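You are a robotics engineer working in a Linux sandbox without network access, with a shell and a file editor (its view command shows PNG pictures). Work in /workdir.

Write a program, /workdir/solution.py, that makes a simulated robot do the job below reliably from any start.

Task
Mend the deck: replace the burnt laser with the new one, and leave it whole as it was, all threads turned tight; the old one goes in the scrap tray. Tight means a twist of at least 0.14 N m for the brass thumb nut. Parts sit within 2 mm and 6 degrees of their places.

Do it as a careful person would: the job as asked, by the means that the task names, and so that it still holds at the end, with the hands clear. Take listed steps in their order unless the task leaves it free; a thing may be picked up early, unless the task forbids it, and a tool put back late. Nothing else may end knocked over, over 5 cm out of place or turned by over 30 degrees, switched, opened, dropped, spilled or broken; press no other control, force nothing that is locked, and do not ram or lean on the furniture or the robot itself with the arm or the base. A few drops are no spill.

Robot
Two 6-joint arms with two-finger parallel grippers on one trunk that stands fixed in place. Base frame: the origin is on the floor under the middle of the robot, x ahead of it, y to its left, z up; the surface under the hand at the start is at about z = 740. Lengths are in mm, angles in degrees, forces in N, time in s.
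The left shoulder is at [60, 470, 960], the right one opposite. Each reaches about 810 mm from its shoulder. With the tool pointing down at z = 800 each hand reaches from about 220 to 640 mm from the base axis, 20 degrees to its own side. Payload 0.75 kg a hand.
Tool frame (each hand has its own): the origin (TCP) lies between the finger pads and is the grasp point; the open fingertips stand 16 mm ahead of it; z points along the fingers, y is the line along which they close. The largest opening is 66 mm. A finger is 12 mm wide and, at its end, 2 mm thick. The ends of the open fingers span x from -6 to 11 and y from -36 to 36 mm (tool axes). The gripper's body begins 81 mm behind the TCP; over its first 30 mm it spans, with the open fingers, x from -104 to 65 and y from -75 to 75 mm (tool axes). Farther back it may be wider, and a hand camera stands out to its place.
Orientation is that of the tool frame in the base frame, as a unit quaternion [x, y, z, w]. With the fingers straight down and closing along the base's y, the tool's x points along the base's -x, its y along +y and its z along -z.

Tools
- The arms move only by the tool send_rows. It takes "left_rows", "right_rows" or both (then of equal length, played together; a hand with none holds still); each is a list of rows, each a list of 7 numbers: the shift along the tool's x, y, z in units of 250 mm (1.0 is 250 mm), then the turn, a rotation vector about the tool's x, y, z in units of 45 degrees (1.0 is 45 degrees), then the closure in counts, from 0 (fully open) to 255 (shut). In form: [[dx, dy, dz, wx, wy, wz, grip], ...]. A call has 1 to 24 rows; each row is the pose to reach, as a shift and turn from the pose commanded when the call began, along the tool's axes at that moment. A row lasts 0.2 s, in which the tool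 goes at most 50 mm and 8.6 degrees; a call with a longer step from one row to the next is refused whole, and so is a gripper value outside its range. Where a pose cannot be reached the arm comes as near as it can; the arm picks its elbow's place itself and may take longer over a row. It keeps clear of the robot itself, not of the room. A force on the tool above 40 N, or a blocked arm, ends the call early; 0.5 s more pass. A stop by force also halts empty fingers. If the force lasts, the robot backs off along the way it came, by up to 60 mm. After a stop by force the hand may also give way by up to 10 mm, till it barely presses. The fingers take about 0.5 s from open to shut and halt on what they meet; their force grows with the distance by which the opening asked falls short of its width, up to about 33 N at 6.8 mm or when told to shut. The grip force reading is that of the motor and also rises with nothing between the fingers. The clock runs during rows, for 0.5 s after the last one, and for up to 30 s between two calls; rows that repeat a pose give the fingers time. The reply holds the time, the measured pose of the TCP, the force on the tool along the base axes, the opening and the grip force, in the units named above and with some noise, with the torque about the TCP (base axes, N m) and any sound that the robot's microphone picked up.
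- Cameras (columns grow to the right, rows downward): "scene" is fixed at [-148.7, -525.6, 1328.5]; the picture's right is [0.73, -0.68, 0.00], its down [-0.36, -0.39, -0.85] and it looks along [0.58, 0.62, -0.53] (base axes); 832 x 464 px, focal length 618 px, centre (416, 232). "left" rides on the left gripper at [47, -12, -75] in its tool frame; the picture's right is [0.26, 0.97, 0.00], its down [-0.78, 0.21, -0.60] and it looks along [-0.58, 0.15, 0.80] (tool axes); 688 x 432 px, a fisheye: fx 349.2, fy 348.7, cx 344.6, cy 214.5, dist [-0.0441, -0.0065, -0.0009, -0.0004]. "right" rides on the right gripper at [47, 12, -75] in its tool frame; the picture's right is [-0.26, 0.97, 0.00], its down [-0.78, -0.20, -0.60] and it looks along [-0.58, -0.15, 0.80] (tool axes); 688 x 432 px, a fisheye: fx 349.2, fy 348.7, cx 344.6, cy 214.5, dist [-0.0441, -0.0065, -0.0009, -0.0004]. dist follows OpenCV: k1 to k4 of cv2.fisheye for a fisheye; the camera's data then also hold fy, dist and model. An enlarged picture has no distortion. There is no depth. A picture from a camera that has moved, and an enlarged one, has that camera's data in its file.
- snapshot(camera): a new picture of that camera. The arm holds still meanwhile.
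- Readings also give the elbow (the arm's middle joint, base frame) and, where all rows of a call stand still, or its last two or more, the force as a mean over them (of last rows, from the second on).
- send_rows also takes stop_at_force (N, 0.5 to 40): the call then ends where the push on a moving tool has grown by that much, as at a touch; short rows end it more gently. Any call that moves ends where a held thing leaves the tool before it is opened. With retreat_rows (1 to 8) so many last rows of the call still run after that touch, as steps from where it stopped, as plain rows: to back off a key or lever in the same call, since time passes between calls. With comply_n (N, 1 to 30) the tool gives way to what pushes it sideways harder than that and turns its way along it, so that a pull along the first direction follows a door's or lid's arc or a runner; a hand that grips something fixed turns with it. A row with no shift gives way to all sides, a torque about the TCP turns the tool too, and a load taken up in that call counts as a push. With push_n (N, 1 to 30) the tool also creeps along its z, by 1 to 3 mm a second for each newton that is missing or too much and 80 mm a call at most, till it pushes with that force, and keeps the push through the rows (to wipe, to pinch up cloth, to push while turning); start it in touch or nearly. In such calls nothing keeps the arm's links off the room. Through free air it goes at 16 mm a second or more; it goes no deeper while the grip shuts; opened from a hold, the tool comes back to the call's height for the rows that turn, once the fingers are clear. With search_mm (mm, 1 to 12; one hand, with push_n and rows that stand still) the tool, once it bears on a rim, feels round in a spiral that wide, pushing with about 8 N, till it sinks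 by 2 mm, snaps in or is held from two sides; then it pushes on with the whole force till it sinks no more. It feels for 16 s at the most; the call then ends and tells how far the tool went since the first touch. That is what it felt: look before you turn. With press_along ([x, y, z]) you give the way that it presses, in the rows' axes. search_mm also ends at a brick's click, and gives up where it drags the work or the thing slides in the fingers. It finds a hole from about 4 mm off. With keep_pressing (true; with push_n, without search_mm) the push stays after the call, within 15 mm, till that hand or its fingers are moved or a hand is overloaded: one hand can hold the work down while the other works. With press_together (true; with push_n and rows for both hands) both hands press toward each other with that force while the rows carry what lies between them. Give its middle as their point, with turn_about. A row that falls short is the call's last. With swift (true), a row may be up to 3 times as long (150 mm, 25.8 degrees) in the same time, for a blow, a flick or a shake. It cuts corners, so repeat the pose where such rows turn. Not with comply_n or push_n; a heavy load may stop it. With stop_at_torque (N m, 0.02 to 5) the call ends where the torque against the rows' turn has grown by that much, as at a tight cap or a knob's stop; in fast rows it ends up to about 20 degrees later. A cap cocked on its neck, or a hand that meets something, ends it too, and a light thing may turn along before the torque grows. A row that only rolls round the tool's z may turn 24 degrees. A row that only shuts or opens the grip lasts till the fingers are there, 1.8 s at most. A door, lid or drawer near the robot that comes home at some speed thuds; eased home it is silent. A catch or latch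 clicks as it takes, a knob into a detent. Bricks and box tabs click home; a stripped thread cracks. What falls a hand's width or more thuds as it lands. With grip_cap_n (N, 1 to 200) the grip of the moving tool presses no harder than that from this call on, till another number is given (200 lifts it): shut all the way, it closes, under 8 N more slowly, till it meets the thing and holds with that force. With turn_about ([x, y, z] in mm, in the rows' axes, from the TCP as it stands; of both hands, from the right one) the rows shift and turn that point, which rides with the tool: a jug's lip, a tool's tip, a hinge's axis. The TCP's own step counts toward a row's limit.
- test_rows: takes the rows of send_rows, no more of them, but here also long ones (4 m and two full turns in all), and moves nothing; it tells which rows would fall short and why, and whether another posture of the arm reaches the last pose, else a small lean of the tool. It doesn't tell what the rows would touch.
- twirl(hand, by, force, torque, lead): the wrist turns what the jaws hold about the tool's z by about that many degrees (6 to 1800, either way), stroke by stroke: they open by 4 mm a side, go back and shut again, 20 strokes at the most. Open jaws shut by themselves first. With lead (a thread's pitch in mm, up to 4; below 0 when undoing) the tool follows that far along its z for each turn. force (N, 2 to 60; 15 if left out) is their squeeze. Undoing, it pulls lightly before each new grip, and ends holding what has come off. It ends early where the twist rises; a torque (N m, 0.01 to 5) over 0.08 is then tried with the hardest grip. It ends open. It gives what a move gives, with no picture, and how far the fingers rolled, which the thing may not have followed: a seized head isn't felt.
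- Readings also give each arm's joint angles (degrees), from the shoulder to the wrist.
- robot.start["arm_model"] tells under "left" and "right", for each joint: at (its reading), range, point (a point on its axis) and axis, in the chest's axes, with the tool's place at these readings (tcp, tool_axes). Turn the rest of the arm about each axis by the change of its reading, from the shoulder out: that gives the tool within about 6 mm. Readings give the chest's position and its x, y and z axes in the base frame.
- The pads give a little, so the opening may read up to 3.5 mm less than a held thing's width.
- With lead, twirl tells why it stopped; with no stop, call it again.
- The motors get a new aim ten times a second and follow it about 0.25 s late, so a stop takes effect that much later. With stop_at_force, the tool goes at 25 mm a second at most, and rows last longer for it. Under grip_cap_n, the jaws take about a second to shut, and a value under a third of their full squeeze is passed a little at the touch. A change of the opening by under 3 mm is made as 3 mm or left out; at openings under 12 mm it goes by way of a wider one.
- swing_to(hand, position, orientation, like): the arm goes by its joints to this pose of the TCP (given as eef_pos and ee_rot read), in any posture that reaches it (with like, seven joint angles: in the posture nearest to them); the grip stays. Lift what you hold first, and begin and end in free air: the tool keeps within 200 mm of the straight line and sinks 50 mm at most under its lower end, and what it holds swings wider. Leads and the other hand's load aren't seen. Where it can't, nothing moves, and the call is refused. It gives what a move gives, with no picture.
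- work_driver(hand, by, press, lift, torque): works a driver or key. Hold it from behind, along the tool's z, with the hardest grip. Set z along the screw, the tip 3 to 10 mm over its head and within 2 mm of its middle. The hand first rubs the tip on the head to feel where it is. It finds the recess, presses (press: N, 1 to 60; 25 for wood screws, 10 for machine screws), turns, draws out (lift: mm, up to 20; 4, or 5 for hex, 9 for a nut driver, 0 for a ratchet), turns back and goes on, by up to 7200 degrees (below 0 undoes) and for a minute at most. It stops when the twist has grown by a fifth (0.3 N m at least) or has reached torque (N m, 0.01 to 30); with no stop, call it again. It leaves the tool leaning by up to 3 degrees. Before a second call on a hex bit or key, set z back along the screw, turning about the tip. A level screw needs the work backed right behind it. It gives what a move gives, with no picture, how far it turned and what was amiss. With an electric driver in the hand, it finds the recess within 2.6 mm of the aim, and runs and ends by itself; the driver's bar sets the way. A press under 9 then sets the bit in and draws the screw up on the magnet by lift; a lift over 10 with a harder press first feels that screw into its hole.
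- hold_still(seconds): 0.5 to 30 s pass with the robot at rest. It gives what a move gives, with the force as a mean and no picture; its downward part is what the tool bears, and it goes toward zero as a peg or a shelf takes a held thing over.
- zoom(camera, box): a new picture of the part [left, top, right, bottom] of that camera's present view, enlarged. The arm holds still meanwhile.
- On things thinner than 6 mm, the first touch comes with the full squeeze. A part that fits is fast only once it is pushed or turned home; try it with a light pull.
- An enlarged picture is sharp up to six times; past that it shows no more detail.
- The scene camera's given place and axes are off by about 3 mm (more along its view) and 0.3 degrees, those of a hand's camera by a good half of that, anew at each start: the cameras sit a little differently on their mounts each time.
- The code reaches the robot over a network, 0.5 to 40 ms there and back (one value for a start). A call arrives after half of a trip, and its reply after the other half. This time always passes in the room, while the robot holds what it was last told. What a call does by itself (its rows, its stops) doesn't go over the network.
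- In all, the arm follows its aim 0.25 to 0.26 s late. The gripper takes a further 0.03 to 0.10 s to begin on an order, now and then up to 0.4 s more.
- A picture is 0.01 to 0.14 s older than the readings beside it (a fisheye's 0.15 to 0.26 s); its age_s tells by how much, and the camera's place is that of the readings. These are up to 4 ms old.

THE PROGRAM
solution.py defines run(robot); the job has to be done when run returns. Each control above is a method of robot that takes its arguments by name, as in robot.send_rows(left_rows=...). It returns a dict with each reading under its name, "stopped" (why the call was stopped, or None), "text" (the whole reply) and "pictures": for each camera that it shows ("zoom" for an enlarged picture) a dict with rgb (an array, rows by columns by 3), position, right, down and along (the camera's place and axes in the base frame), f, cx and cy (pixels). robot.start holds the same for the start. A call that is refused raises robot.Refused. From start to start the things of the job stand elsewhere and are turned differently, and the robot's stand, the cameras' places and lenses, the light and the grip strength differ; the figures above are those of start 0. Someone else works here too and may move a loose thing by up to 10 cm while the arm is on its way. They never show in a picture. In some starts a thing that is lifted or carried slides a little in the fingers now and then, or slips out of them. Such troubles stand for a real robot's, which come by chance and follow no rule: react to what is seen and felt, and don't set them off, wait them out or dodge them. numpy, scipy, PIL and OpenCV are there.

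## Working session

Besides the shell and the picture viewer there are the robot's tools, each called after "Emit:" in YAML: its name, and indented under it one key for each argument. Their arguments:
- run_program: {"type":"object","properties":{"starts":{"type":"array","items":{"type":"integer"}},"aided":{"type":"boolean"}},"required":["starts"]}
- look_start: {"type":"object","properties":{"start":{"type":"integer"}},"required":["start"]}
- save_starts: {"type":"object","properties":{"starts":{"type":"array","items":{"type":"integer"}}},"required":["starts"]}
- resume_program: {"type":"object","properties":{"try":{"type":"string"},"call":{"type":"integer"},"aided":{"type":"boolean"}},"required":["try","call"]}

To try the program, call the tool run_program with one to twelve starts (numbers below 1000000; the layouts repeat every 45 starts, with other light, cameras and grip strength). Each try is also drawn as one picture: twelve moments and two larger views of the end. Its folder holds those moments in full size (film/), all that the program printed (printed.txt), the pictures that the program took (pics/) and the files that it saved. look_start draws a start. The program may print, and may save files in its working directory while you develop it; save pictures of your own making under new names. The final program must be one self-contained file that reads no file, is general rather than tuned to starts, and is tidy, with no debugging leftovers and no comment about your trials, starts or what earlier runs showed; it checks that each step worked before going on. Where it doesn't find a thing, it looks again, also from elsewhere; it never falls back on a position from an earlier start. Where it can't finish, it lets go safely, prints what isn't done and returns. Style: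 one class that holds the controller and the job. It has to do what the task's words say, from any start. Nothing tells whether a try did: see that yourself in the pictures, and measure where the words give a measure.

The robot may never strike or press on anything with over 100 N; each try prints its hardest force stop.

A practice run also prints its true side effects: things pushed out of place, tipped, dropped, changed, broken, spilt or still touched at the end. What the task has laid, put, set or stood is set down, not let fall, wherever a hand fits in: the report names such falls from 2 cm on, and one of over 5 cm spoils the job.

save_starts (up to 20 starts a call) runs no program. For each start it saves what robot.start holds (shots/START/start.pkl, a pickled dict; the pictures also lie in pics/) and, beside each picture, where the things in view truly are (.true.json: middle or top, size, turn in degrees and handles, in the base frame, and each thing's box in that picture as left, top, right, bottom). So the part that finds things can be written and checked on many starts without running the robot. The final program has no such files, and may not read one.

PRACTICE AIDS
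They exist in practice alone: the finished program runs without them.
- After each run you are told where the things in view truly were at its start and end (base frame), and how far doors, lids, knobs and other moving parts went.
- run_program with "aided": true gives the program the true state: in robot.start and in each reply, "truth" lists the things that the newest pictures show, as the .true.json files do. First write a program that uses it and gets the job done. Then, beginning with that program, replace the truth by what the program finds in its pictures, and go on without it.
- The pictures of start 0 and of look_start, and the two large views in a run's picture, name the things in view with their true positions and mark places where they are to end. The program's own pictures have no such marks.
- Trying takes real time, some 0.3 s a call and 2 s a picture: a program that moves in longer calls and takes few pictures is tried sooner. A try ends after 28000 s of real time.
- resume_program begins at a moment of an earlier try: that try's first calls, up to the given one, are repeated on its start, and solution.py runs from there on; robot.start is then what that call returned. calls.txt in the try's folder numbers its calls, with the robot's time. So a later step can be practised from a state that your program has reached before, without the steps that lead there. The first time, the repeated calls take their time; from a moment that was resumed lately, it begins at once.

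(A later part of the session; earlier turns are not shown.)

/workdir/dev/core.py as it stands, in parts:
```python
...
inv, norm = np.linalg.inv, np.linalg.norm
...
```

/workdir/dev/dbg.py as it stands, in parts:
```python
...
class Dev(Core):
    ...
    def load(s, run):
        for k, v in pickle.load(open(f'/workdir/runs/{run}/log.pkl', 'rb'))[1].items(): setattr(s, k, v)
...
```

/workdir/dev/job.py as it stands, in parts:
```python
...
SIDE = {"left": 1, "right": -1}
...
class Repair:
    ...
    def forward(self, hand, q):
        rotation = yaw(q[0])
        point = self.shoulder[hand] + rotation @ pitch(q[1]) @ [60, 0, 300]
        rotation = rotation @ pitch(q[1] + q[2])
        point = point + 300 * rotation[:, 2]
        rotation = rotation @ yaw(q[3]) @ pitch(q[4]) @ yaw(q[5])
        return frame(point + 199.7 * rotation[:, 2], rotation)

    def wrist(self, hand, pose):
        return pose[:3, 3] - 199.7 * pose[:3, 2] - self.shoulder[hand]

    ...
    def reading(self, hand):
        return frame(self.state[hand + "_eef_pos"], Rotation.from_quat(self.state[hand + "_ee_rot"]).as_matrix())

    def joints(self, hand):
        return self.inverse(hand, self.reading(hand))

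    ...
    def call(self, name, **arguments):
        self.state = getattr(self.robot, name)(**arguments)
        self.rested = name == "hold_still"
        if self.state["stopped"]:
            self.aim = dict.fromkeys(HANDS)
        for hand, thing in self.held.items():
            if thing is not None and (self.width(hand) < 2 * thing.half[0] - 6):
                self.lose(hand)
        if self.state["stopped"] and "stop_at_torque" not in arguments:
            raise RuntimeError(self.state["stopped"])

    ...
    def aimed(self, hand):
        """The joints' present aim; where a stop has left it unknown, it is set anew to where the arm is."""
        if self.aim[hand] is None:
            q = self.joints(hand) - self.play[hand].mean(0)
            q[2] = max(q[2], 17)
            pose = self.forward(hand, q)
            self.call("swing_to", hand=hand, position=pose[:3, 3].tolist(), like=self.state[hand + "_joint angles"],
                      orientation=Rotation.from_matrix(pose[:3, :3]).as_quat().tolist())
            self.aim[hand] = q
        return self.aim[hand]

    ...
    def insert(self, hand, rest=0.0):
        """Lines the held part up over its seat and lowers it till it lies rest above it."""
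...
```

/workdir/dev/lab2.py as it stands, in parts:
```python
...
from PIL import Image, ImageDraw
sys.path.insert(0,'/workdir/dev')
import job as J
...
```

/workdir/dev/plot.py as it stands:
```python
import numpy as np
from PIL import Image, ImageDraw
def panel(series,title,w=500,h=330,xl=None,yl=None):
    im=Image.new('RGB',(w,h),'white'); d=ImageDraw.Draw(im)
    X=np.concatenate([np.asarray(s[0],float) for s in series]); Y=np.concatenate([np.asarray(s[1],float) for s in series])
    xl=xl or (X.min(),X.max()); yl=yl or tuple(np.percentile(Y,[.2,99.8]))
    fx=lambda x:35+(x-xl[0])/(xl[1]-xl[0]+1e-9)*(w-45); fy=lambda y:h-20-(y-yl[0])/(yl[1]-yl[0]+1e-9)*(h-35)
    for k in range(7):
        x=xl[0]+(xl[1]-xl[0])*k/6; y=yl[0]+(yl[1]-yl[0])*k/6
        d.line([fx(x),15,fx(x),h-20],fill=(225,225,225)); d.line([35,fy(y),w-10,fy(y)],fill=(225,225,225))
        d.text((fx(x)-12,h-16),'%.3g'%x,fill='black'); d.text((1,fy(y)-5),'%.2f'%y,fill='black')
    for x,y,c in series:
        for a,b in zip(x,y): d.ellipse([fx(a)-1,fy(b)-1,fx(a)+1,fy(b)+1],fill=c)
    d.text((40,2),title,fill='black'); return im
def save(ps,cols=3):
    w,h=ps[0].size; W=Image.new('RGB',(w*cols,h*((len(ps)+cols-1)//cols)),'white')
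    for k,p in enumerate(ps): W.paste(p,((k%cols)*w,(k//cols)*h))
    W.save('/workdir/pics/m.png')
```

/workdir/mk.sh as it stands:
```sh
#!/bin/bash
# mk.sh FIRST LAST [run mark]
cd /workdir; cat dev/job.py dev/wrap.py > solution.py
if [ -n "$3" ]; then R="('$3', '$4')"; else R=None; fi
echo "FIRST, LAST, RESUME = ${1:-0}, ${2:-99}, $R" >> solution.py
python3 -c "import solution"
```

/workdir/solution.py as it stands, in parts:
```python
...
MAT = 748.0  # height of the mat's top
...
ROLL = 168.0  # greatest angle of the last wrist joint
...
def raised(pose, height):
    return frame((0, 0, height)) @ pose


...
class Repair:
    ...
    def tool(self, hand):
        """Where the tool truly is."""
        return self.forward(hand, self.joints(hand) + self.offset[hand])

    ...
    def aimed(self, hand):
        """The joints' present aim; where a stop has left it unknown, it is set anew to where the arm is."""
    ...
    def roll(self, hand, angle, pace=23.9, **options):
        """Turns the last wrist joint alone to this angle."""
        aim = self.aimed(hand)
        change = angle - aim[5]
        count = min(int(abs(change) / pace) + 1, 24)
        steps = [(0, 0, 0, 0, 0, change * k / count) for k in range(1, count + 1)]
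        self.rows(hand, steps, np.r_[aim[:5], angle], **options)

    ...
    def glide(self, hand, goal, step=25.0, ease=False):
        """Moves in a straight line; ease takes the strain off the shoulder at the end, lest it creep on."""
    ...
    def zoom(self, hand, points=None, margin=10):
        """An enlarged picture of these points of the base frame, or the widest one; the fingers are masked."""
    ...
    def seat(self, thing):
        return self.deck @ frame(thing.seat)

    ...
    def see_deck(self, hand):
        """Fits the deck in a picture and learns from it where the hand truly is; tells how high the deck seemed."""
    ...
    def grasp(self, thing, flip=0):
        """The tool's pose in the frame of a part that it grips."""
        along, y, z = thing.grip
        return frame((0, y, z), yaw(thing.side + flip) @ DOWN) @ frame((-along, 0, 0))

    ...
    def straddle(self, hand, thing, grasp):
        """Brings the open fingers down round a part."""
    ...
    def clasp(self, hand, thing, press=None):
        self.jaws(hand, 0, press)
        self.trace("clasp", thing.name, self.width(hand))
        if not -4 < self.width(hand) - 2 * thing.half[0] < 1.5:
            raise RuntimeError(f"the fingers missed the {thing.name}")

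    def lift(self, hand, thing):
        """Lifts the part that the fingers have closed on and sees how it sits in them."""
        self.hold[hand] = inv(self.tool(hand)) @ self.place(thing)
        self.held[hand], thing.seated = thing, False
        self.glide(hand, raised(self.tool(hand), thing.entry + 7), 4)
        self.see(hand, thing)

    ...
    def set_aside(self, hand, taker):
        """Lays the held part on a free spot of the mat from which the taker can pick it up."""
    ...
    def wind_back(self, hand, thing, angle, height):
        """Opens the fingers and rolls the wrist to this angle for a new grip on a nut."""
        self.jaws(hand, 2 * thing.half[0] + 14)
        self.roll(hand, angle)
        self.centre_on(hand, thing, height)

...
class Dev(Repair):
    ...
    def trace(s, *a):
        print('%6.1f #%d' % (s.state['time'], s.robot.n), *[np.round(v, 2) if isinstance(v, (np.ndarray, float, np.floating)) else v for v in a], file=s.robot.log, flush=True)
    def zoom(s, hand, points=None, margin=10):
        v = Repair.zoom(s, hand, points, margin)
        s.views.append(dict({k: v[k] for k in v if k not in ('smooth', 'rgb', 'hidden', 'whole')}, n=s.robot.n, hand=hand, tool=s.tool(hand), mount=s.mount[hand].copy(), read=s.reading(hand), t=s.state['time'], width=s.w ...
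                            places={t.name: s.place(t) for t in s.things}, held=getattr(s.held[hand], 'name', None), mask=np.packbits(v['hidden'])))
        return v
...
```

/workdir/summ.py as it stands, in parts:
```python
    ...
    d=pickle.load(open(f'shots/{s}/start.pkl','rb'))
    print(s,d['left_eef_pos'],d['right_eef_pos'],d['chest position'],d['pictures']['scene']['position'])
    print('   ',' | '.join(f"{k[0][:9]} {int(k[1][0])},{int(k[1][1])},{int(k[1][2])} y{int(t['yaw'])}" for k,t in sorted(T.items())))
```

View /workdir/pics/m.png

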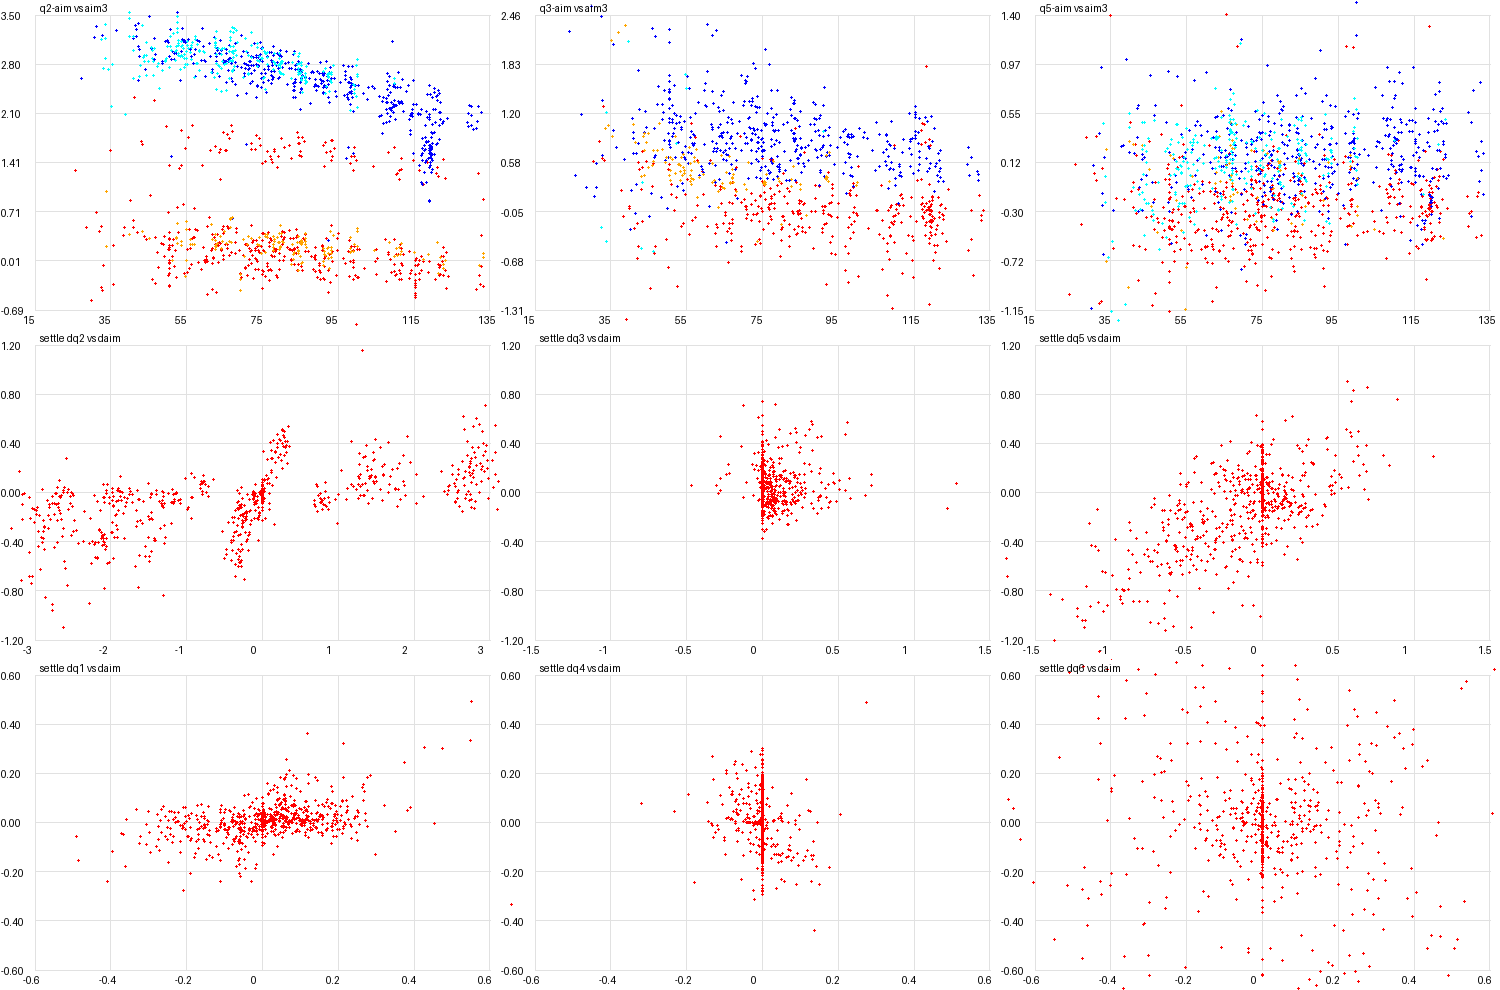

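```bash
cd /workdir && cat > /tmp/c.py <<'E'
import sys,glob,pickle; sys.path.insert(0,'/workdir/dev')
from plot import *
import job as J
from scipy.spatial.transform import Rotation
np.set_printoptions(precision=3,suppress=True,linewidth=200)
class S(J.Repair):
    def __init__(s): s.shoulder={h:np.array([60,470*J.SIDE[h],960.]) for h in J.HANDS}
s=S()
def jq(c,h): s.state=c; return s.joints(h)
D=[];H=[];P=[]
for k,f in enumerate(sorted(glob.glob('/workdir/runs/026_*/calls.pkl'))):
    cs=[c for c in pickle.load(open(f,'rb')) if 'left_eef_pos' in c]
    if k==0: print({a:b for a,b in cs[50].items() if a.startswith('right')})
    d={h:[] for h in J.HANDS}
    for p,c in zip(cs,cs[1:]):
        if 'hand' in c:
            h=c['hand']; ja=np.delete(c[h+'_joint angles'],2); d[h].append(np.r_[jq(c,h)-ja,ja[2]])
            o='left' if h=='right' else 'right'
            if 'hand' in p and p['hand']==h: P.append(np.r_[np.subtract(c[o+'_eef_pos'],p[o+'_eef_pos']),jq(c,o)-jq(p,o)])
        if c['name']=='hold_still' and 'hand' in p:
            h=p['hand']; H.append(np.r_[jq(c,h)-jq(p,h),np.subtract(c[h+'_eef_pos'],p[h+'_eef_pos'])])
    for h in d:
        a=np.array(d[h]); print(k,h,a[:,:6].mean(0),a[:,:6].std(0), a[a[:,6]<55,:6].std(0) if (a[:,6]<55).sum()>5 else '')
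H=np.array(H);print('hold',H.mean(0),H.std(0)); print('parked',np.median(np.abs(P),0)/.67)
E
python3 /tmp/c.py
```

```text
{'right_eef_pos': [369.8, -120.2, 823.6], 'right_ee_rot': [0.853, 0.52, -0.02, 0.026], 'right_ft_force': [1.0, 3.1, 0.7], 'right_torque': [-0.1, 0.05, -0.03], 'right_gripper_width': 20.8, 'right_grasp_force': 33.2, 'right_joint angles': [49.4, 34.4, 0.0, 85.8, -2.4, 62.9, 167.8], 'right_elbow': [202.1, -304.0, 1173.9], "right joints allow a turn about the tool's z of": [0.0, -340.0]}
0 left [-112.128   -0.086    0.097    6.401   -0.009   -1.255] [ 17.4     0.053   0.085   0.948   0.105 249.351] 
0 right [-0.006 -0.086  0.116  0.022 -0.05   0.024] [0.037 0.047 0.07  0.062 0.083 0.071] 
1 left [-105.34    -0.086    0.106  -10.696   -0.011   -5.301] [ 16.751   0.052   0.084   1.339   0.092 241.666] 
1 right [-0.002 -0.085  0.106  0.021 -0.033  0.037] [0.04  0.047 0.071 0.058 0.09  0.068] 
2 left [-98.593  -0.121   0.157   2.041  -0.044 112.346] [ 10.387   0.081   0.16    0.466   0.131 214.34 ] [  0.605   0.082   0.162   0.414   0.133 216.382]
2 right [-0.003 -0.084  0.107  0.006 -0.005  0.048] [0.031 0.063 0.117 0.048 0.106 0.064] [0.034 0.093 0.19  0.049 0.124 0.056]
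3 left [-96.173  -0.083   0.108  -1.398  -0.018 -49.989] [ 14.471   0.051   0.082   0.929   0.092 245.054] [ 0.382  0.061  0.107  1.008  0.101 47.354]
3 right [-0.003 -0.093  0.122  0.022 -0.036  0.037] [0.036 0.057 0.099 0.062 0.107 0.069] [0.027 0.068 0.119 0.045 0.102 0.049]
4 left [-95.553  -0.085   0.107  -0.713  -0.01  -92.318] [ 15.147   0.049   0.08    0.732   0.09  228.702] [ 2.121  0.053  0.104  0.663  0.093 78.853]
4 right [-0.008 -0.101  0.136  0.018 -0.039  0.039] [0.034 0.059 0.104 0.057 0.104 0.07 ] [0.032 0.066 0.116 0.057 0.116 0.067]
5 left [ -87.982   -0.069    0.087   -4.162    0.008 -136.306] [ 23.521   0.065   0.111   2.441   0.11  147.484] [7.678 0.054 0.121 1.444 0.089 0.377]
5 right [-0.003 -0.088  0.11   0.019 -0.019  0.031] [0.037 0.055 0.093 0.062 0.1   0.069] [0.031 0.07  0.129 0.058 0.115 0.055]
6 left [-102.84    -0.069    0.093    4.467   -0.013 -126.288] [ 29.767   0.04    0.086   2.027   0.12  150.93 ] 
6 right [-0.003 -0.077  0.1    0.017 -0.017  0.034] [0.037 0.047 0.069 0.07  0.089 0.08 ] 
7 left [-105.705   -0.064    0.093   -1.3     -0.025  -80.672] [ 33.826   0.047   0.05    1.033   0.067 101.297] 
7 right [-0.002 -0.08   0.102  0.013 -0.015  0.031] [0.038 0.046 0.07  0.069 0.093 0.08 ] 
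hold [ 0.002  0.018 -0.044 -0.001  0.016  0.009  0.057  0.033  0.044] [0.046 0.125 0.207 0.076 0.143 0.238 0.354 0.501 0.528]
parked [0. 0. 0. 0. 0. 0. 0. 0. 0.]
```

```bash
cd /workdir && cat > /tmp/d.py <<'E'
import sys,glob,pickle; sys.path.insert(0,'/workdir/dev')
from plot import *
ps=[]
for f in ['026_start49','026_start47','026_start53']:
    cs=[c for c in pickle.load(open(f'/workdir/runs/{f}/calls.pkl','rb')) if 'hand' in c]
    last={}; R=[]
    for c in cs:
        h=c['hand']; p=last.get(h); last[h]=c
        if p is None or c['aim'] is None or c['before'] is None or c['stopped']: continue
        R.append(np.r_[c['aim'],c['q'],c['aim']-c['before'],c['q']-p['q'],c['n'],h=='left',c[h+'_ft_force']])
    R=np.array(R); aim,q,da,dq,n=R[:,:6],R[:,6:12],R[:,12:18],R[:,18:24],R[:,24]; e=q-aim
    for j in (2,4):
        up=da[:,j]>1.2; dn=da[:,j]<-1.2; o=~up&~dn
        ps.append(panel([(n[o],e[o,j],'gray'),(n[up],e[up,j],'red'),(n[dn],e[dn,j],'blue')],f'{f} e{j+1} vs n',w=750,yl=(-1.2,2.4)))
save(ps,2)
E
python3 /tmp/d.py
```

```text
(no output)
```

View /workdir/pics/m.png

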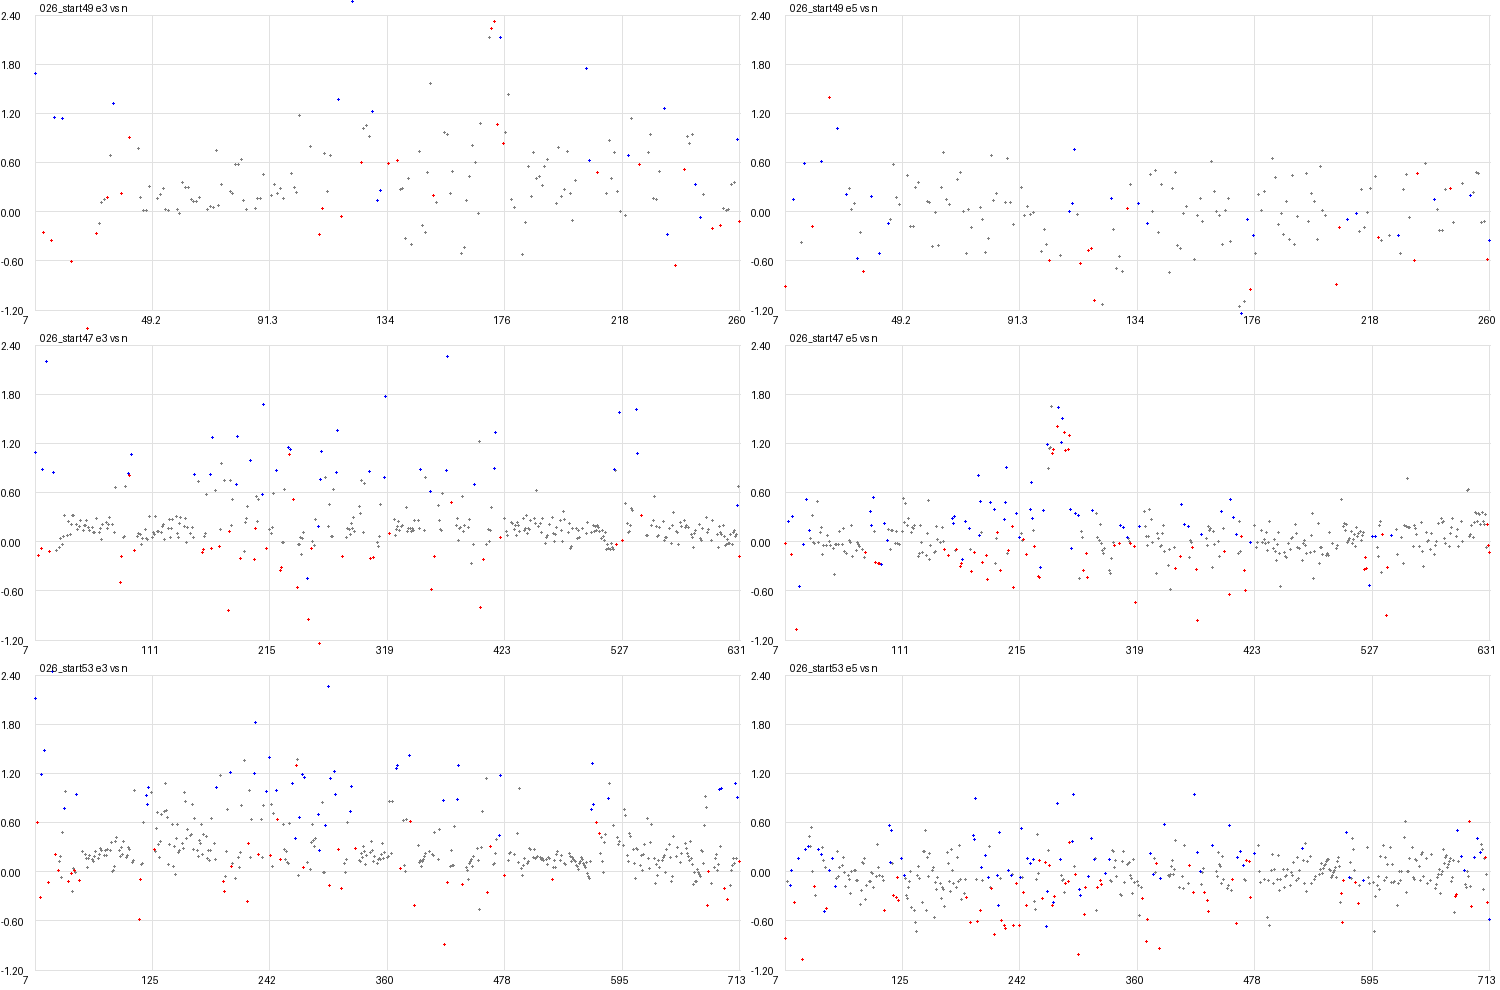

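```bash
cd /workdir && cat > /tmp/e.py <<'E'
import sys,glob,pickle; sys.path.insert(0,'/workdir/dev')
from plot import *
import job as J
np.set_printoptions(precision=2,suppress=True,linewidth=200,floatmode='fixed',sign=' ')
class S(J.Repair):
    def __init__(s): s.shoulder={h:np.array([60,470*J.SIDE[h],960.]) for h in J.HANDS}
s=S()
for c in pickle.load(open('runs/026_start49/calls.pkl','rb')):
    if 'hand' in c and 139<=c['n']<=185:
        h=c['hand']; ja=np.array(c[h+'_joint angles'])
        w=lambda q:np.linalg.norm(s.wrist(h,s.forward(h,q)))
        print(c['n'],c['who'][-2][:5],'aim',c['aim'][[1,2,4]],'read',ja[[1,3,5]],'e',(c['q']-c['aim'])[[1,2,4]],'dr %.2f'%(w(c['q'])-w(c['aim'])),'F',np.array(c[h+'_ft_force']),np.array(c[h+'_eef_pos']))
E
python3 /tmp/e.py
```

```text
139 jaws aim [ 61.86  33.05  82.42] read [ 62.20  33.10  82.50] e [ 0.17  0.28  0.00] dr -0.28 F [-1.10  1.80  4.80] [ 446.60   11.70  820.30]
140 unscr aim [ 61.86  33.05  82.42] read [ 62.30  32.90  82.70] e [ 0.44 -0.32  0.51] dr 0.32 F [ 13.40 -15.50  12.30] [ 446.90   12.00  820.60]
141 jaws aim [ 61.29  32.78  82.81] read [ 62.50  32.70  82.80] e [ 0.91  0.40 -0.25] dr -0.40 F [ 5.90 -7.30  1.80] [ 446.40   12.00  819.20]
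142 wind_ aim [ 61.29  32.78  82.81] read [ 62.50  32.20  83.20] e [ 1.02 -0.40  0.33] dr 0.39 F [-17.50  21.30   0.70] [ 447.30   11.60  822.30]
145 settl aim [ 61.29  32.29  83.87] read [ 62.60  32.80  83.20] e [ 1.20  0.73 -0.74] dr -0.71 F [ 17.60 -20.10   4.10] [ 445.30   13.80  816.90]
146 settl aim [ 59.17  32.75  83.27] read [ 62.50  32.60  83.40] e [ 3.29 -0.17  0.29] dr 0.17 F [ 17.00 -20.00  -3.50] [ 445.30   13.30  819.60]
147 settl aim [ 59.12  32.63  83.01] read [ 62.30  32.40  83.30] e [ 3.15 -0.26  0.48] dr 0.25 F [-2.70  3.10 -5.20] [ 446.40   12.30  822.60]
148 jaws aim [ 60.10  32.42  83.38] read [ 62.00  33.10  82.80] e [ 2.01  0.48 -0.41] dr -0.47 F [ 18.70 -23.40   1.50] [ 446.50   12.20  821.60]
149 unscr aim [ 60.10  32.42  83.38] read [ 61.40  33.80  82.90] e [ 1.17  1.56 -0.45] dr -1.57 F [-15.30  16.80  -6.50] [ 444.20   13.10  824.50]
150 jaws aim [ 60.10  33.71  83.07] read [ 61.60  34.10  82.80] e [ 1.53  0.20 -0.02] dr -0.20 F [ 10.60 -12.40   1.70] [ 443.90   14.10  821.20]
151 wind_ aim [ 60.10  33.71  83.07] read [ 61.60  33.80  83.00] e [ 1.44  0.11  0.07] dr -0.11 F [ 10.20 -11.70   1.10] [ 444.10   13.90  822.60]
154 jaws aim [ 60.10  33.71  83.07] read [ 61.40  34.30  82.60] e [ 1.07  0.96 -0.58] dr -1.01 F [ 17.60 -21.10   4.50] [ 443.90   14.10  822.00]
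155 unscr aim [ 60.10  33.71  83.07] read [ 61.20  34.60  83.00] e [ 0.99  0.95 -0.05] dr -0.99 F [-7.90  9.90  0.20] [ 443.20   15.60  822.80]
156 jaws aim [ 60.02  34.38  83.07] read [ 61.20  34.40  83.30] e [ 1.03  0.22  0.15] dr -0.24 F [-15.00  18.10  -1.00] [ 442.70   15.70  823.50]
157 wind_ aim [ 60.02  34.38  83.07] read [ 61.30  34.60  83.10] e [ 1.11  0.49 -0.13] dr -0.52 F [  8.80 -10.90   1.60] [ 442.50   15.90  821.30]
160 settl aim [ 58.03  34.38  82.55] read [ 61.10  33.90  83.10] e [ 3.11 -0.51  0.62] dr 0.53 F [-4.10  4.90 -5.00] [ 444.60   13.50  826.50]
161 settl aim [ 61.15  33.93  83.71] read [ 62.20  33.50  83.80] e [ 0.99 -0.43  0.24] dr 0.45 F [-17.00  21.00   0.40] [ 441.60   15.70  818.10]
162 settl aim [ 58.52  33.55  83.38] read [ 61.90  33.80  83.20] e [ 3.38  0.14  0.00] dr -0.14 F [ 21.00 -26.20  -3.30] [ 442.70   14.30  819.60]
163 settl aim [ 58.27  33.55  83.38] read [ 61.70  33.60  83.50] e [ 3.17  0.43 -0.05] dr -0.44 F [-1.60  1.20 -6.80] [ 442.90   14.30  822.80]
164 jaws aim [ 58.99  33.70  83.38] read [ 61.30  34.40  83.00] e [ 2.17  0.81 -0.40] dr -0.84 F [-8.00  8.90 -2.70] [ 442.90   14.60  822.90]
165 unscr aim [ 58.99  33.70  83.38] read [ 61.20  34.20  83.40] e [ 2.12  0.60  0.01] dr -0.63 F [-14.30  14.40  -7.50] [ 442.60   15.00  824.50]
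166 jaws aim [ 58.99  34.03  83.38] read [ 61.30  34.00  83.50] e [ 2.27 -0.02  0.16] dr 0.02 F [ 14.50 -19.10  -1.00] [ 442.70   14.70  824.50]
167 wind_ aim [ 58.99  34.03  83.38] read [ 61.30  35.20  82.80] e [ 2.32  1.07 -0.37] dr -1.14 F [ 19.10 -22.20  -1.40] [ 441.20   16.90  818.30]
170 settl aim [ 57.31  35.13  82.87] read [ 59.60  37.10  81.70] e [ 2.20  2.13 -1.16] dr -2.43 F [ 19.80 -24.10  -2.90] [ 441.10   16.80  825.50]
171 settl aim [ 58.91  36.99  80.91] read [ 59.50  39.00  79.80] e [ 0.43  2.23 -1.24] dr -2.73 F [ 13.60 -14.40   8.60] [ 440.80   17.40  817.10]
172 settl aim [ 56.00  38.94  79.83] read [ 58.20  41.10  78.70] e [ 2.08  2.32 -1.10] dr -3.05 F [ 20.60 -24.10  -3.40] [ 439.10   19.10  819.40]
173 settl aim [ 55.29  40.99  77.88] read [ 58.00  41.90  77.70] e [ 2.60  1.07 -0.09] dr -1.47 F [ 19.30 -22.80  -2.80] [ 439.40   18.90  817.40]
174 settl aim [ 57.48  39.57  79.14] read [ 57.70  41.70  78.10] e [ 0.20  2.13 -0.95] dr -2.85 F [-13.70  16.00  -1.30] [ 439.70   18.30  821.30]
175 settl aim [ 55.07  41.42  77.53] read [ 57.80  42.10  77.30] e [ 2.59  0.84 -0.29] dr -1.16 F [ 18.30 -23.40  -3.50] [ 440.30   17.60  818.70]
176 jaws aim [ 55.85  41.98  77.41] read [ 57.60  42.70  77.00] e [ 1.56  0.96 -0.51] dr -1.37 F [ 1.40 -1.60 -0.80] [ 439.10   18.20  817.70]
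177 unscr aim [ 55.85  41.98  77.41] read [ 57.30  43.10  77.70] e [ 1.23  1.43  0.21] dr -2.04 F [-12.10  15.90   0.40] [ 439.30   23.30  818.50]
178 jaws aim [ 55.85  43.13  77.73] read [ 57.30  43.30  77.70] e [ 1.42  0.15  0.02] dr -0.22 F [ 13.50 -15.80   1.20] [ 438.90   23.40  817.20]
179 wind_ aim [ 55.85  43.13  77.73] read [ 57.10  43.10  77.90] e [ 1.20  0.05  0.25] dr -0.07 F [-10.40  12.20   0.00] [ 439.50   23.60  820.00]
182 settl aim [ 54.36  42.99  77.47] read [ 57.10  42.50  78.00] e [ 2.68 -0.52  0.65] dr 0.75 F [-4.30  4.70 -4.40] [ 440.60   21.10  823.80]
183 settl aim [ 54.30  42.52  77.74] read [ 57.00  42.20  78.20] e [ 2.63 -0.13  0.41] dr 0.19 F [-5.10  6.40 -5.10] [ 441.00   20.80  825.40]
184 settl aim [ 54.97  42.44  77.68] read [ 57.10  42.80  77.60] e [ 1.97  0.55 -0.15] dr -0.79 F [ 8.10 -9.50 -2.10] [ 440.30   20.90  822.10]
185 settl aim [ 54.10  42.72  77.68] read [ 57.10  42.80  77.70] e [ 2.87  0.18 -0.02] dr -0.26 F [ 17.60 -20.10  -4.20] [ 439.80   20.60  822.30]
```

```bash
cd /workdir && cat > /tmp/f.py <<'E'
import sys,glob,pickle; sys.path.insert(0,'/workdir/dev')
import numpy as np
np.set_printoptions(precision=2,suppress=True,linewidth=200,floatmode='fixed',sign=' ')
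R=[];Hs=[]
for k,f in enumerate(sorted(glob.glob('/workdir/runs/026_*/calls.pkl'))):
    cs=[c for c in pickle.load(open(f,'rb')) if 'left_eef_pos' in c]
    for p,c in zip(cs,cs[1:]):
        if 'hand' in c and c['who'][-2]=='wind_back' and c['who'][-1]=='roll':
            h=c['hand']; R.append(np.r_[c['aim'][2],np.subtract(c[h+'_eef_pos'],p[h+'_eef_pos']),(c['q']-c['aim'])[2],np.hypot(*c[h+'_ft_force'][:2]),np.hypot(c[h+'_eef_pos'][0]-60,abs(c[h+'_eef_pos'][1]-(470 if h=='left' else -470))),k])
        if c['name']=='hold_still' and 'hand' in p and p['aim'] is not None:
            h=p['hand']; Hs.append(np.r_[p['aim'][2],np.subtract(c[h+'_eef_pos'],p[h+'_eef_pos'])])
R=np.array(R);Hs=np.array(Hs)
for a,b in [(25,40),(40,48),(48,56),(56,62),(62,68),(68,76),(76,86),(86,110)]:
    r=R[(R[:,0]>=a)&(R[:,0]<b)]; h=Hs[(Hs[:,0]>=a)&(Hs[:,0]<b)]
    if len(r): print(a,b,len(r),'r %.0f'%r[:,6].mean(),'roll drift rms',np.sqrt((r[:,1:4]**2).mean(0)),'e3',r[:,4].mean().round(2),r[:,4].std().round(2),'F',r[:,5].mean().round(1),set(r[:,7].astype(int).tolist()),'| hold',len(h),np.sqrt((h[:,1:4]**2).mean(0)))
E
python3 /tmp/f.py
```

```text
25 40 4 r 596 roll drift rms [ 0.89  1.13  3.70] e3 0.32 0.54 F 21.6 {2} | hold 19 [ 0.45  0.57  0.83]
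40 48 7 r 583 roll drift rms [ 0.93  0.85  1.92] e3 0.47 0.24 F 10.7 {2, 4, 5} | hold 32 [ 0.30  0.40  0.49]
48 56 16 r 571 roll drift rms [ 0.59  0.85  1.28] e3 0.49 0.16 F 9.9 {4, 5} | hold 83 [ 0.45  0.53  0.56]
56 62 7 r 558 roll drift rms [ 1.00  0.58  1.15] e3 0.34 0.15 F 7.8 {5} | hold 39 [ 0.35  0.55  0.39]
62 68 67 r 537 roll drift rms [ 0.79  0.69  0.96] e3 0.27 0.15 F 6.6 {0, 1, 3, 6, 7} | hold 139 [ 0.28  0.33  0.56]
68 76 23 r 524 roll drift rms [ 0.58  0.74  0.71] e3 0.24 0.12 F 5.1 {1, 2, 3} | hold 100 [ 0.32  0.48  0.59]
76 86 46 r 482 roll drift rms [ 0.51  0.46  0.44] e3 0.19 0.11 F 4.0 {0, 1, 4, 5} | hold 161 [ 0.32  0.38  0.52]
86 110 33 r 438 roll drift rms [ 0.56  0.52  0.40] e3 0.16 0.07 F 3.5 {1, 5, 6, 7} | hold 157 [ 0.32  0.56  0.44]
```

```bash
cd /workdir && cat > marks.py <<'E'
import pickle,sys
print({k:v[0] for k,v in pickle.load(open(f'/workdir/runs/{sys.argv[1]}/log.pkl','rb'))[1].items()})
E
python3 marks.py 026_start47; ./mk.sh 2 3 026_start47 "take_off right nut"; cat >> solution.py <<'E'
def MAIN(d):
  for thing,hand,pre in ((d.nuts[0],'right',1560),(d.nuts[1],'left',1690)):
    d.straddle(hand, thing, raised(d.grasp(thing), .5))
    while thing.turned>-pre+1:
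        d.clasp(hand, thing, .3)
        start=d.aimed(hand)[5]; d.roll(hand,max(-ROLL,start-pre-thing.turned)); thing.turned+=d.aimed(hand)[5]-start
        try: d.trace('at roll',d.aimed(hand)[5]); d.see_deck(hand)
        except RuntimeError: d.lost_deck=False
        d.wind_back(hand,thing,ROLL,.5+min(-thing.turned/450,4.5))
    free=False
    while not free and thing.turned>-2300:
        d.clasp(hand, thing, .3)
        for k in range(6):
            start=d.aimed(hand)[5]; d.roll(hand,start-55); thing.turned-=55
            low=d.tool(hand); keep=(d.deck.copy(),d.offset[hand].copy(),d.bias.copy(),d.doubt.copy())
            d.glide(hand,raised(low,9),4)
            try: lifted=d.see_deck(hand)
            except RuntimeError: lifted=None; d.lost_deck=False
            t=[x['centre'] for x in d.robot.r.zoom(camera=hand,box=[100,0,590,432])['truth'] if 'centre' in x and ('deck' in x['name'] or 'nut' in x['name'])]
            d.trace('TEST',thing.turned,'roll',d.aimed(hand)[5],'lifted',lifted,t)
            d.deck,d.offset[hand],d.bias,d.doubt=keep
            if lifted is not None and lifted<2: free=True; break
            d.glide(hand,low,4)
        if not free: d.wind_back(hand,thing,ROLL,.5+min(-thing.turned/450,4.5))
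    thing.seated=False; thing.pose=raised(d.seat(thing),14); d.lift(hand,thing); d.set_aside(hand,hand)
E
```

```text
{'survey': 0, 'draw_near': 22, 'take_off right nut': 22, 'take_off left nut': 89, 'take_off bridge': 161, 'take_off clip': 184, 'scrap': 207, 'install new laser': 257, 'install clip': 302, 'install bridge': 356, 'fasten right nut': 399, 'fasten left nut': 520, 'put_back': 629, 'empty_hands': 629, 'withdraw': 629}
```

Emit:
resume_program:
  try: "026_start47"
  call: 22
  aided: true

```text
start 47: the program crashed; ended at 117 s after 73 calls; force stops 1, the hardest at 42 N; side effects: drive chassis was pushed out of place; drive bridge is still touched; drive nut1 is still touched; picture: runs/027_start47/film.png
truly, at the start (base frame, mm): new laser middle [379.0, -258.0, 756.0], turned -55.0 degrees; clamp bridge middle [365.0, -40.0, 798.0], turned -90.0 degrees; laser clip middle [365.0, -76.0, 782.0], turned -90.0 degrees; brass thumb nut middle [365.0, 30.0, 808.0], turned -90.0 degrees; brass thumb nut middle [365.0, -110.0, 808.0], turned -90.0 degrees; burnt laser middle [365.0, -66.0, 776.0], turned -90.0 degrees; scrap tray top [380.0, 175.0, 752.0], turned -90.0 degrees; scrap tray middle [380.0, 175.0, 759.0], turned -90.0 degrees; drive deck chassis middle [365.0, -40.0, 779.0], turned -90.0 degrees; blue job tray middle [325.0, -40.0, 767.0], turned -90.0 degrees; leaflet middle [580.0, -40.0, 873.0], turned -90.0 degrees
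truly, at the end (base frame, mm): new laser middle [379.0, -258.0, 756.0], turned -55.0 degrees; clamp bridge middle [350.0, -131.0, 801.0], turned -97.0 degrees; laser clip middle [346.0, -168.0, 786.0], turned -97.0 degrees; brass thumb nut middle [359.0, -62.0, 809.0], turned -97.0 degrees; brass thumb nut middle [341.0, -200.0, 817.0], turned 74.0 degrees; scrap tray top [380.0, 175.0, 752.0], turned -90.0 degrees; drive deck chassis middle [350.0, -132.0, 782.0], turned -97.0 degrees; blue job tray middle [325.0, -40.0, 767.0], turned -90.0 degrees; leaflet middle [580.0, -40.0, 873.0], turned -90.0 degrees; scrap tray middle [380.0, 175.0, 759.0], turned -90.0 degrees
truly, parts that move: white parts box inner wall turns from 90 (shut) to 0 (open) degrees: 0 at the start, 0 to 0 on the way, 0 at the end
Traceback (most recent call last):
  File "solution.py", line 1270, in run
    try: globals().get('MAIN', Dev.work)(d)
         ~~~~~~~~~~~~~~~~~~~~~~~~~~~~~~~^^^
  File "solution.py", line 1298, in MAIN
    thing.seated=False; thing.pose=raised(d.seat(thing),14); d.lift(hand,thing); d.set_aside(hand,hand)
                                                                                 ~~~~~~~~~~~^^^^^^^^^^^
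  File "solution.py", line 887, in set_aside
    self.put(hand, spot @ inv(self.hold[hand]))
    ~~~~~~~~^^^^^^^^^^^^^^^^^^^^^^^^^^^^^^^^^^^
  File "solution.py", line 846, in put
    self.glide(hand, raised(goal, 10), 15)
    ~~~~~~~~~~^^^^^^^^^^^^^^^^^^^^^^^^^^^^
  File "solution.py", line 517, in glide
    self.send(hand, aims)
    ~~~~~~~~~^^^^^^^^^^^^
  File "solution.py", line 485, in send
    self.rows(hand, [np.r_[step[:3, 3], rotvec(step[:3, :3])] for step in steps], batch[-1],
    ~~~~~~~~~^^^^^^^^^^^^^^^^^^^^^^^^^^^^^^^^^^^^^^^^^^^^^^^^^^^^^^^^^^^^^^^^^^^^^^^^^^^^^^^
  File "solution.py", line 1248, in rows
    try: Repair.rows(s, hand, steps, aim, opening, **o)
         ~~~~~~~~~~~^^^^^^^^^^^^^^^^^^^^^^^^^^^^^^^^^^^
  File "solution.py", line 470, in rows
    self.call("send_rows", **{hand + "_rows": np.array(rows).tolist()}, **options)
    ~~~~~~~~~^^^^^^^^^^^^^^^^^^^^^^^^^^^^^^^^^^^^^^^^^^^^^^^^^^^^^^^^^^^^^^^^^^^^^
  File "solution.py", line 445, in call
    raise RuntimeError(self.state["stopped"])
RuntimeError: stopped in row 4 (right hand): the force on the tool passed its limit at 42 N (the readings are from after the stop); the commanded pose is now the measured one
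```

```bash
cd /workdir && grep -v " est \|settle\|clasp\|see " runs/027_start47/trace.txt | cut -c1-200
```

```text
  34.7 #25 deck right 8 0.73 [ 0.61 -0.28  0.29] [-0.15 -0.02 -0.15]
  36.6 #28 deck right 8 0.73 [-0.12 -0.05  0.33] [0.03 0.06 0.13]
  41.4 #31 at roll -168.0
  42.4 #33 deck right 8 0.72 [ 0.05 -0.18 -0.15] [-0.1  -0.47 -0.14]
  53.0 #39 at roll -168.0
  54.0 #41 deck right 8 0.71 [-0.33 -0.51 -0.27] [-0.01 -0.28  0.01]
  64.8 #47 at roll -168.0
  65.8 #49 deck right 8 0.72 [-0.44 -0.29 -0.02] [-0.02  0.11  0.02]
  78.1 #57 at roll -168.0
  79.1 #59 deck right 8 0.72 [-0.25 -0.47 -0.18] [ 0.04 -0.21  0.11]
  90.4 #66 at roll -168.0
  91.5 #68 deck right 8 0.73 [-0.49 -0.74  0.38] [ 0.05 -0.05  0.01]
  99.7 #74 at roll 81.87
 100.7 #76 deck right 8 0.74 [-0.72 -0.57  0.03] [-0.09  0.49  0.21]
 108.8 #85 deck right 8 0.7 [-2.79 -2.74  0.23] [-0.32  0.14 -1.41]
 108.8 #85 TEST -1615.0 roll 113.32 lifted 0.64 [[364.0, 27.0, 808.0], [362.0, -113.0, 813.0], [363.0, -43.0, 780.0]]
 113.7 #91 spot right nut [ 354. -188.] -0.05 16.85
   #94 send_rows ['stopped in row 4 (right hand): the force on the tool passed its limit at 42 N (the readings are from after the stop); the commanded pose is now the measured one']
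```

```bash
cd /workdir && python3 - <<'E'
s=open('solution.py').read()
s=s.replace("d.glide(hand,raised(low,9),4)","hold=inv(low)@raised(d.seat(thing),0); h0=d.tool(hand)[2,3]-MAT; d.glide(hand,raised(low,12),4)")
s=s.replace("try: lifted=d.see_deck(hand)","try: d.see_deck(hand); lifted=d.tool(hand)[2,3]-MAT-h0")
s=s.replace("lifted<2: free","lifted>7.5: free")
s=s.replace("(d.nuts[0],'right',1560),(d.nuts[1],'left',1690)","(d.nuts[0],'right',1690),(d.nuts[1],'left',1715)")
s=s.replace("            d.glide(hand,low,4)\n","            d.glide(hand,low,4); d.see_deck(hand)\n")
open('solution.py','w').write(s)
E
```

```text
(no output)
```

Emit:
resume_program:
  try: "026_start47"
  call: 22
  aided: true

```text
start 47: the program ran to its end; ended at 323 s after 295 calls; force stops 0; side effects: none; picture: runs/028_start47/film.png
truly, at the start (base frame, mm): new laser middle [379.0, -258.0, 756.0], turned -55.0 degrees; clamp bridge middle [365.0, -40.0, 798.0], turned -90.0 degrees; laser clip middle [365.0, -76.0, 782.0], turned -90.0 degrees; brass thumb nut middle [365.0, 30.0, 808.0], turned -90.0 degrees; brass thumb nut middle [365.0, -110.0, 808.0], turned -90.0 degrees; burnt laser middle [365.0, -66.0, 776.0], turned -90.0 degrees; scrap tray top [380.0, 175.0, 752.0], turned -90.0 degrees; scrap tray middle [380.0, 175.0, 759.0], turned -90.0 degrees; drive deck chassis middle [365.0, -40.0, 779.0], turned -90.0 degrees; blue job tray middle [325.0, -40.0, 767.0], turned -90.0 degrees; leaflet middle [580.0, -40.0, 873.0], turned -90.0 degrees
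truly, at the end (base frame, mm): new laser middle [379.0, -258.0, 756.0], turned -55.0 degrees; clamp bridge middle [353.0, -46.0, 798.0], turned -90.0 degrees; laser clip middle [353.0, -82.0, 782.0], turned -90.0 degrees; brass thumb nut middle [351.0, 92.0, 755.0], turned -52.0 degrees; brass thumb nut middle [348.0, -188.0, 755.0], turned -86.0 degrees; burnt laser middle [353.0, -72.0, 776.0], turned -90.0 degrees; scrap tray top [380.0, 175.0, 752.0], turned -90.0 degrees; scrap tray middle [380.0, 175.0, 759.0], turned -90.0 degrees; blue job tray middle [326.0, -40.0, 767.0], turned -90.0 degrees; drive deck chassis middle [353.0, -46.0, 779.0], turned -90.0 degrees; leaflet middle [580.0, -40.0, 873.0], turned -90.0 degrees; white parts box inner wall middle [272.0, -750.0, 741.0], turned to 0.0 degrees (shut 90.0, open 0.0); white parts box wall top middle [272.0, -775.0, 741.0], turned to -0.0 degrees (shut 90.0, open 0.0)
truly, parts that move: white parts box inner wall turns from 90 (shut) to 0 (open) degrees: 0 at the start, 0 to 0 on the way, 0 at the end; white parts box wall top turns from 90 (shut) to 0 (open) degrees: -0 at the start, -0 to -0 on the way, -0 at the end
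```

```bash
cd /workdir && grep "TEST\|stopped" runs/028_start47/trace.txt | cut -c1-200
```

```text
 111.3 #85 TEST -1745.0 roll 113.41 lifted 0.33 [[364.0, 26.0, 809.0], [361.0, -114.0, 815.0], [362.0, -44.0, 781.0]]
 116.8 #92 TEST -1800.0 roll 58.94 lifted 0.75 [[364.0, 23.0, 809.0], [360.0, -117.0, 815.0], [362.0, -47.0, 781.0]]
 122.4 #99 TEST -1855.0 roll 4.67 lifted 0.91 [[364.0, 20.0, 809.0], [360.0, -119.0, 815.0], [362.0, -50.0, 781.0]]
 127.9 #106 TEST -1910.0 roll -49.29 lifted 0.87 [[363.0, 18.0, 809.0], [361.0, -122.0, 816.0], [362.0, -52.0, 781.0]]
 133.4 #113 TEST -1965.0 roll -103.41 lifted 0.15 [[362.0, 15.0, 809.0], [359.0, -125.0, 816.0], [361.0, -56.0, 781.0]]
 139.0 #120 TEST -2020.0 roll -157.64 lifted 0.54 [[362.0, 12.0, 809.0], [359.0, -127.0, 816.0], [361.0, -58.0, 781.0]]
 152.0 #133 TEST -2075.0 roll 112.26 lifted 0.16 [[362.0, 9.0, 809.0], [357.0, -131.0, 817.0], [359.0, -61.0, 781.0]]
 157.6 #140 TEST -2130.0 roll 57.61 lifted 0.92 [[361.0, 5.0, 809.0], [355.0, -134.0, 817.0], [358.0, -65.0, 782.0]]
 163.2 #147 TEST -2185.0 roll 3.17 lifted 11.43 [[361.0, 4.0, 808.0], [355.0, -137.0, 825.0], [359.0, -66.0, 779.0]]
 260.7 #226 TEST -1770.0 roll 113.6 lifted 0.36 [[357.0, 7.0, 814.0], [348.0, -187.0, 755.0], [356.0, -63.0, 780.0]]
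 266.5 #233 TEST -1825.0 roll 59.27 lifted 0.08 [[358.0, 9.0, 814.0], [348.0, -187.0, 755.0], [357.0, -61.0, 780.0]]
 272.3 #240 TEST -1880.0 roll 5.11 lifted 1.06 [[355.0, 13.0, 815.0], [348.0, -187.0, 755.0], [355.0, -57.0, 781.0]]
 277.8 #247 TEST -1935.0 roll -49.1 lifted 0.45 [[354.0, 14.0, 816.0], [348.0, -187.0, 755.0], [354.0, -55.0, 781.0]]
 283.4 #254 TEST -1990.0 roll -103.14 lifted 0.43 [[353.0, 17.0, 815.0], [348.0, -187.0, 755.0], [353.0, -52.0, 780.0]]
 288.9 #261 TEST -2045.0 roll -157.47 lifted 0.4 [[354.0, 19.0, 816.0], [348.0, -187.0, 755.0], [354.0, -50.0, 781.0]]
 302.2 #274 TEST -2100.0 roll 113.56 lifted 1.86 [[354.0, 21.0, 817.0], [348.0, -187.0, 755.0], [354.0, -48.0, 781.0]]
 307.8 #281 TEST -2155.0 roll 59.39 lifted 0.5 [[353.0, 24.0, 815.0], [348.0, -187.0, 755.0], [353.0, -46.0, 780.0]]
 313.3 #288 TEST -2210.0 roll 5.15 lifted 11.38 [[353.0, 25.0, 824.0], [348.0, -188.0, 755.0], [353.0, -46.0, 779.0]]
```

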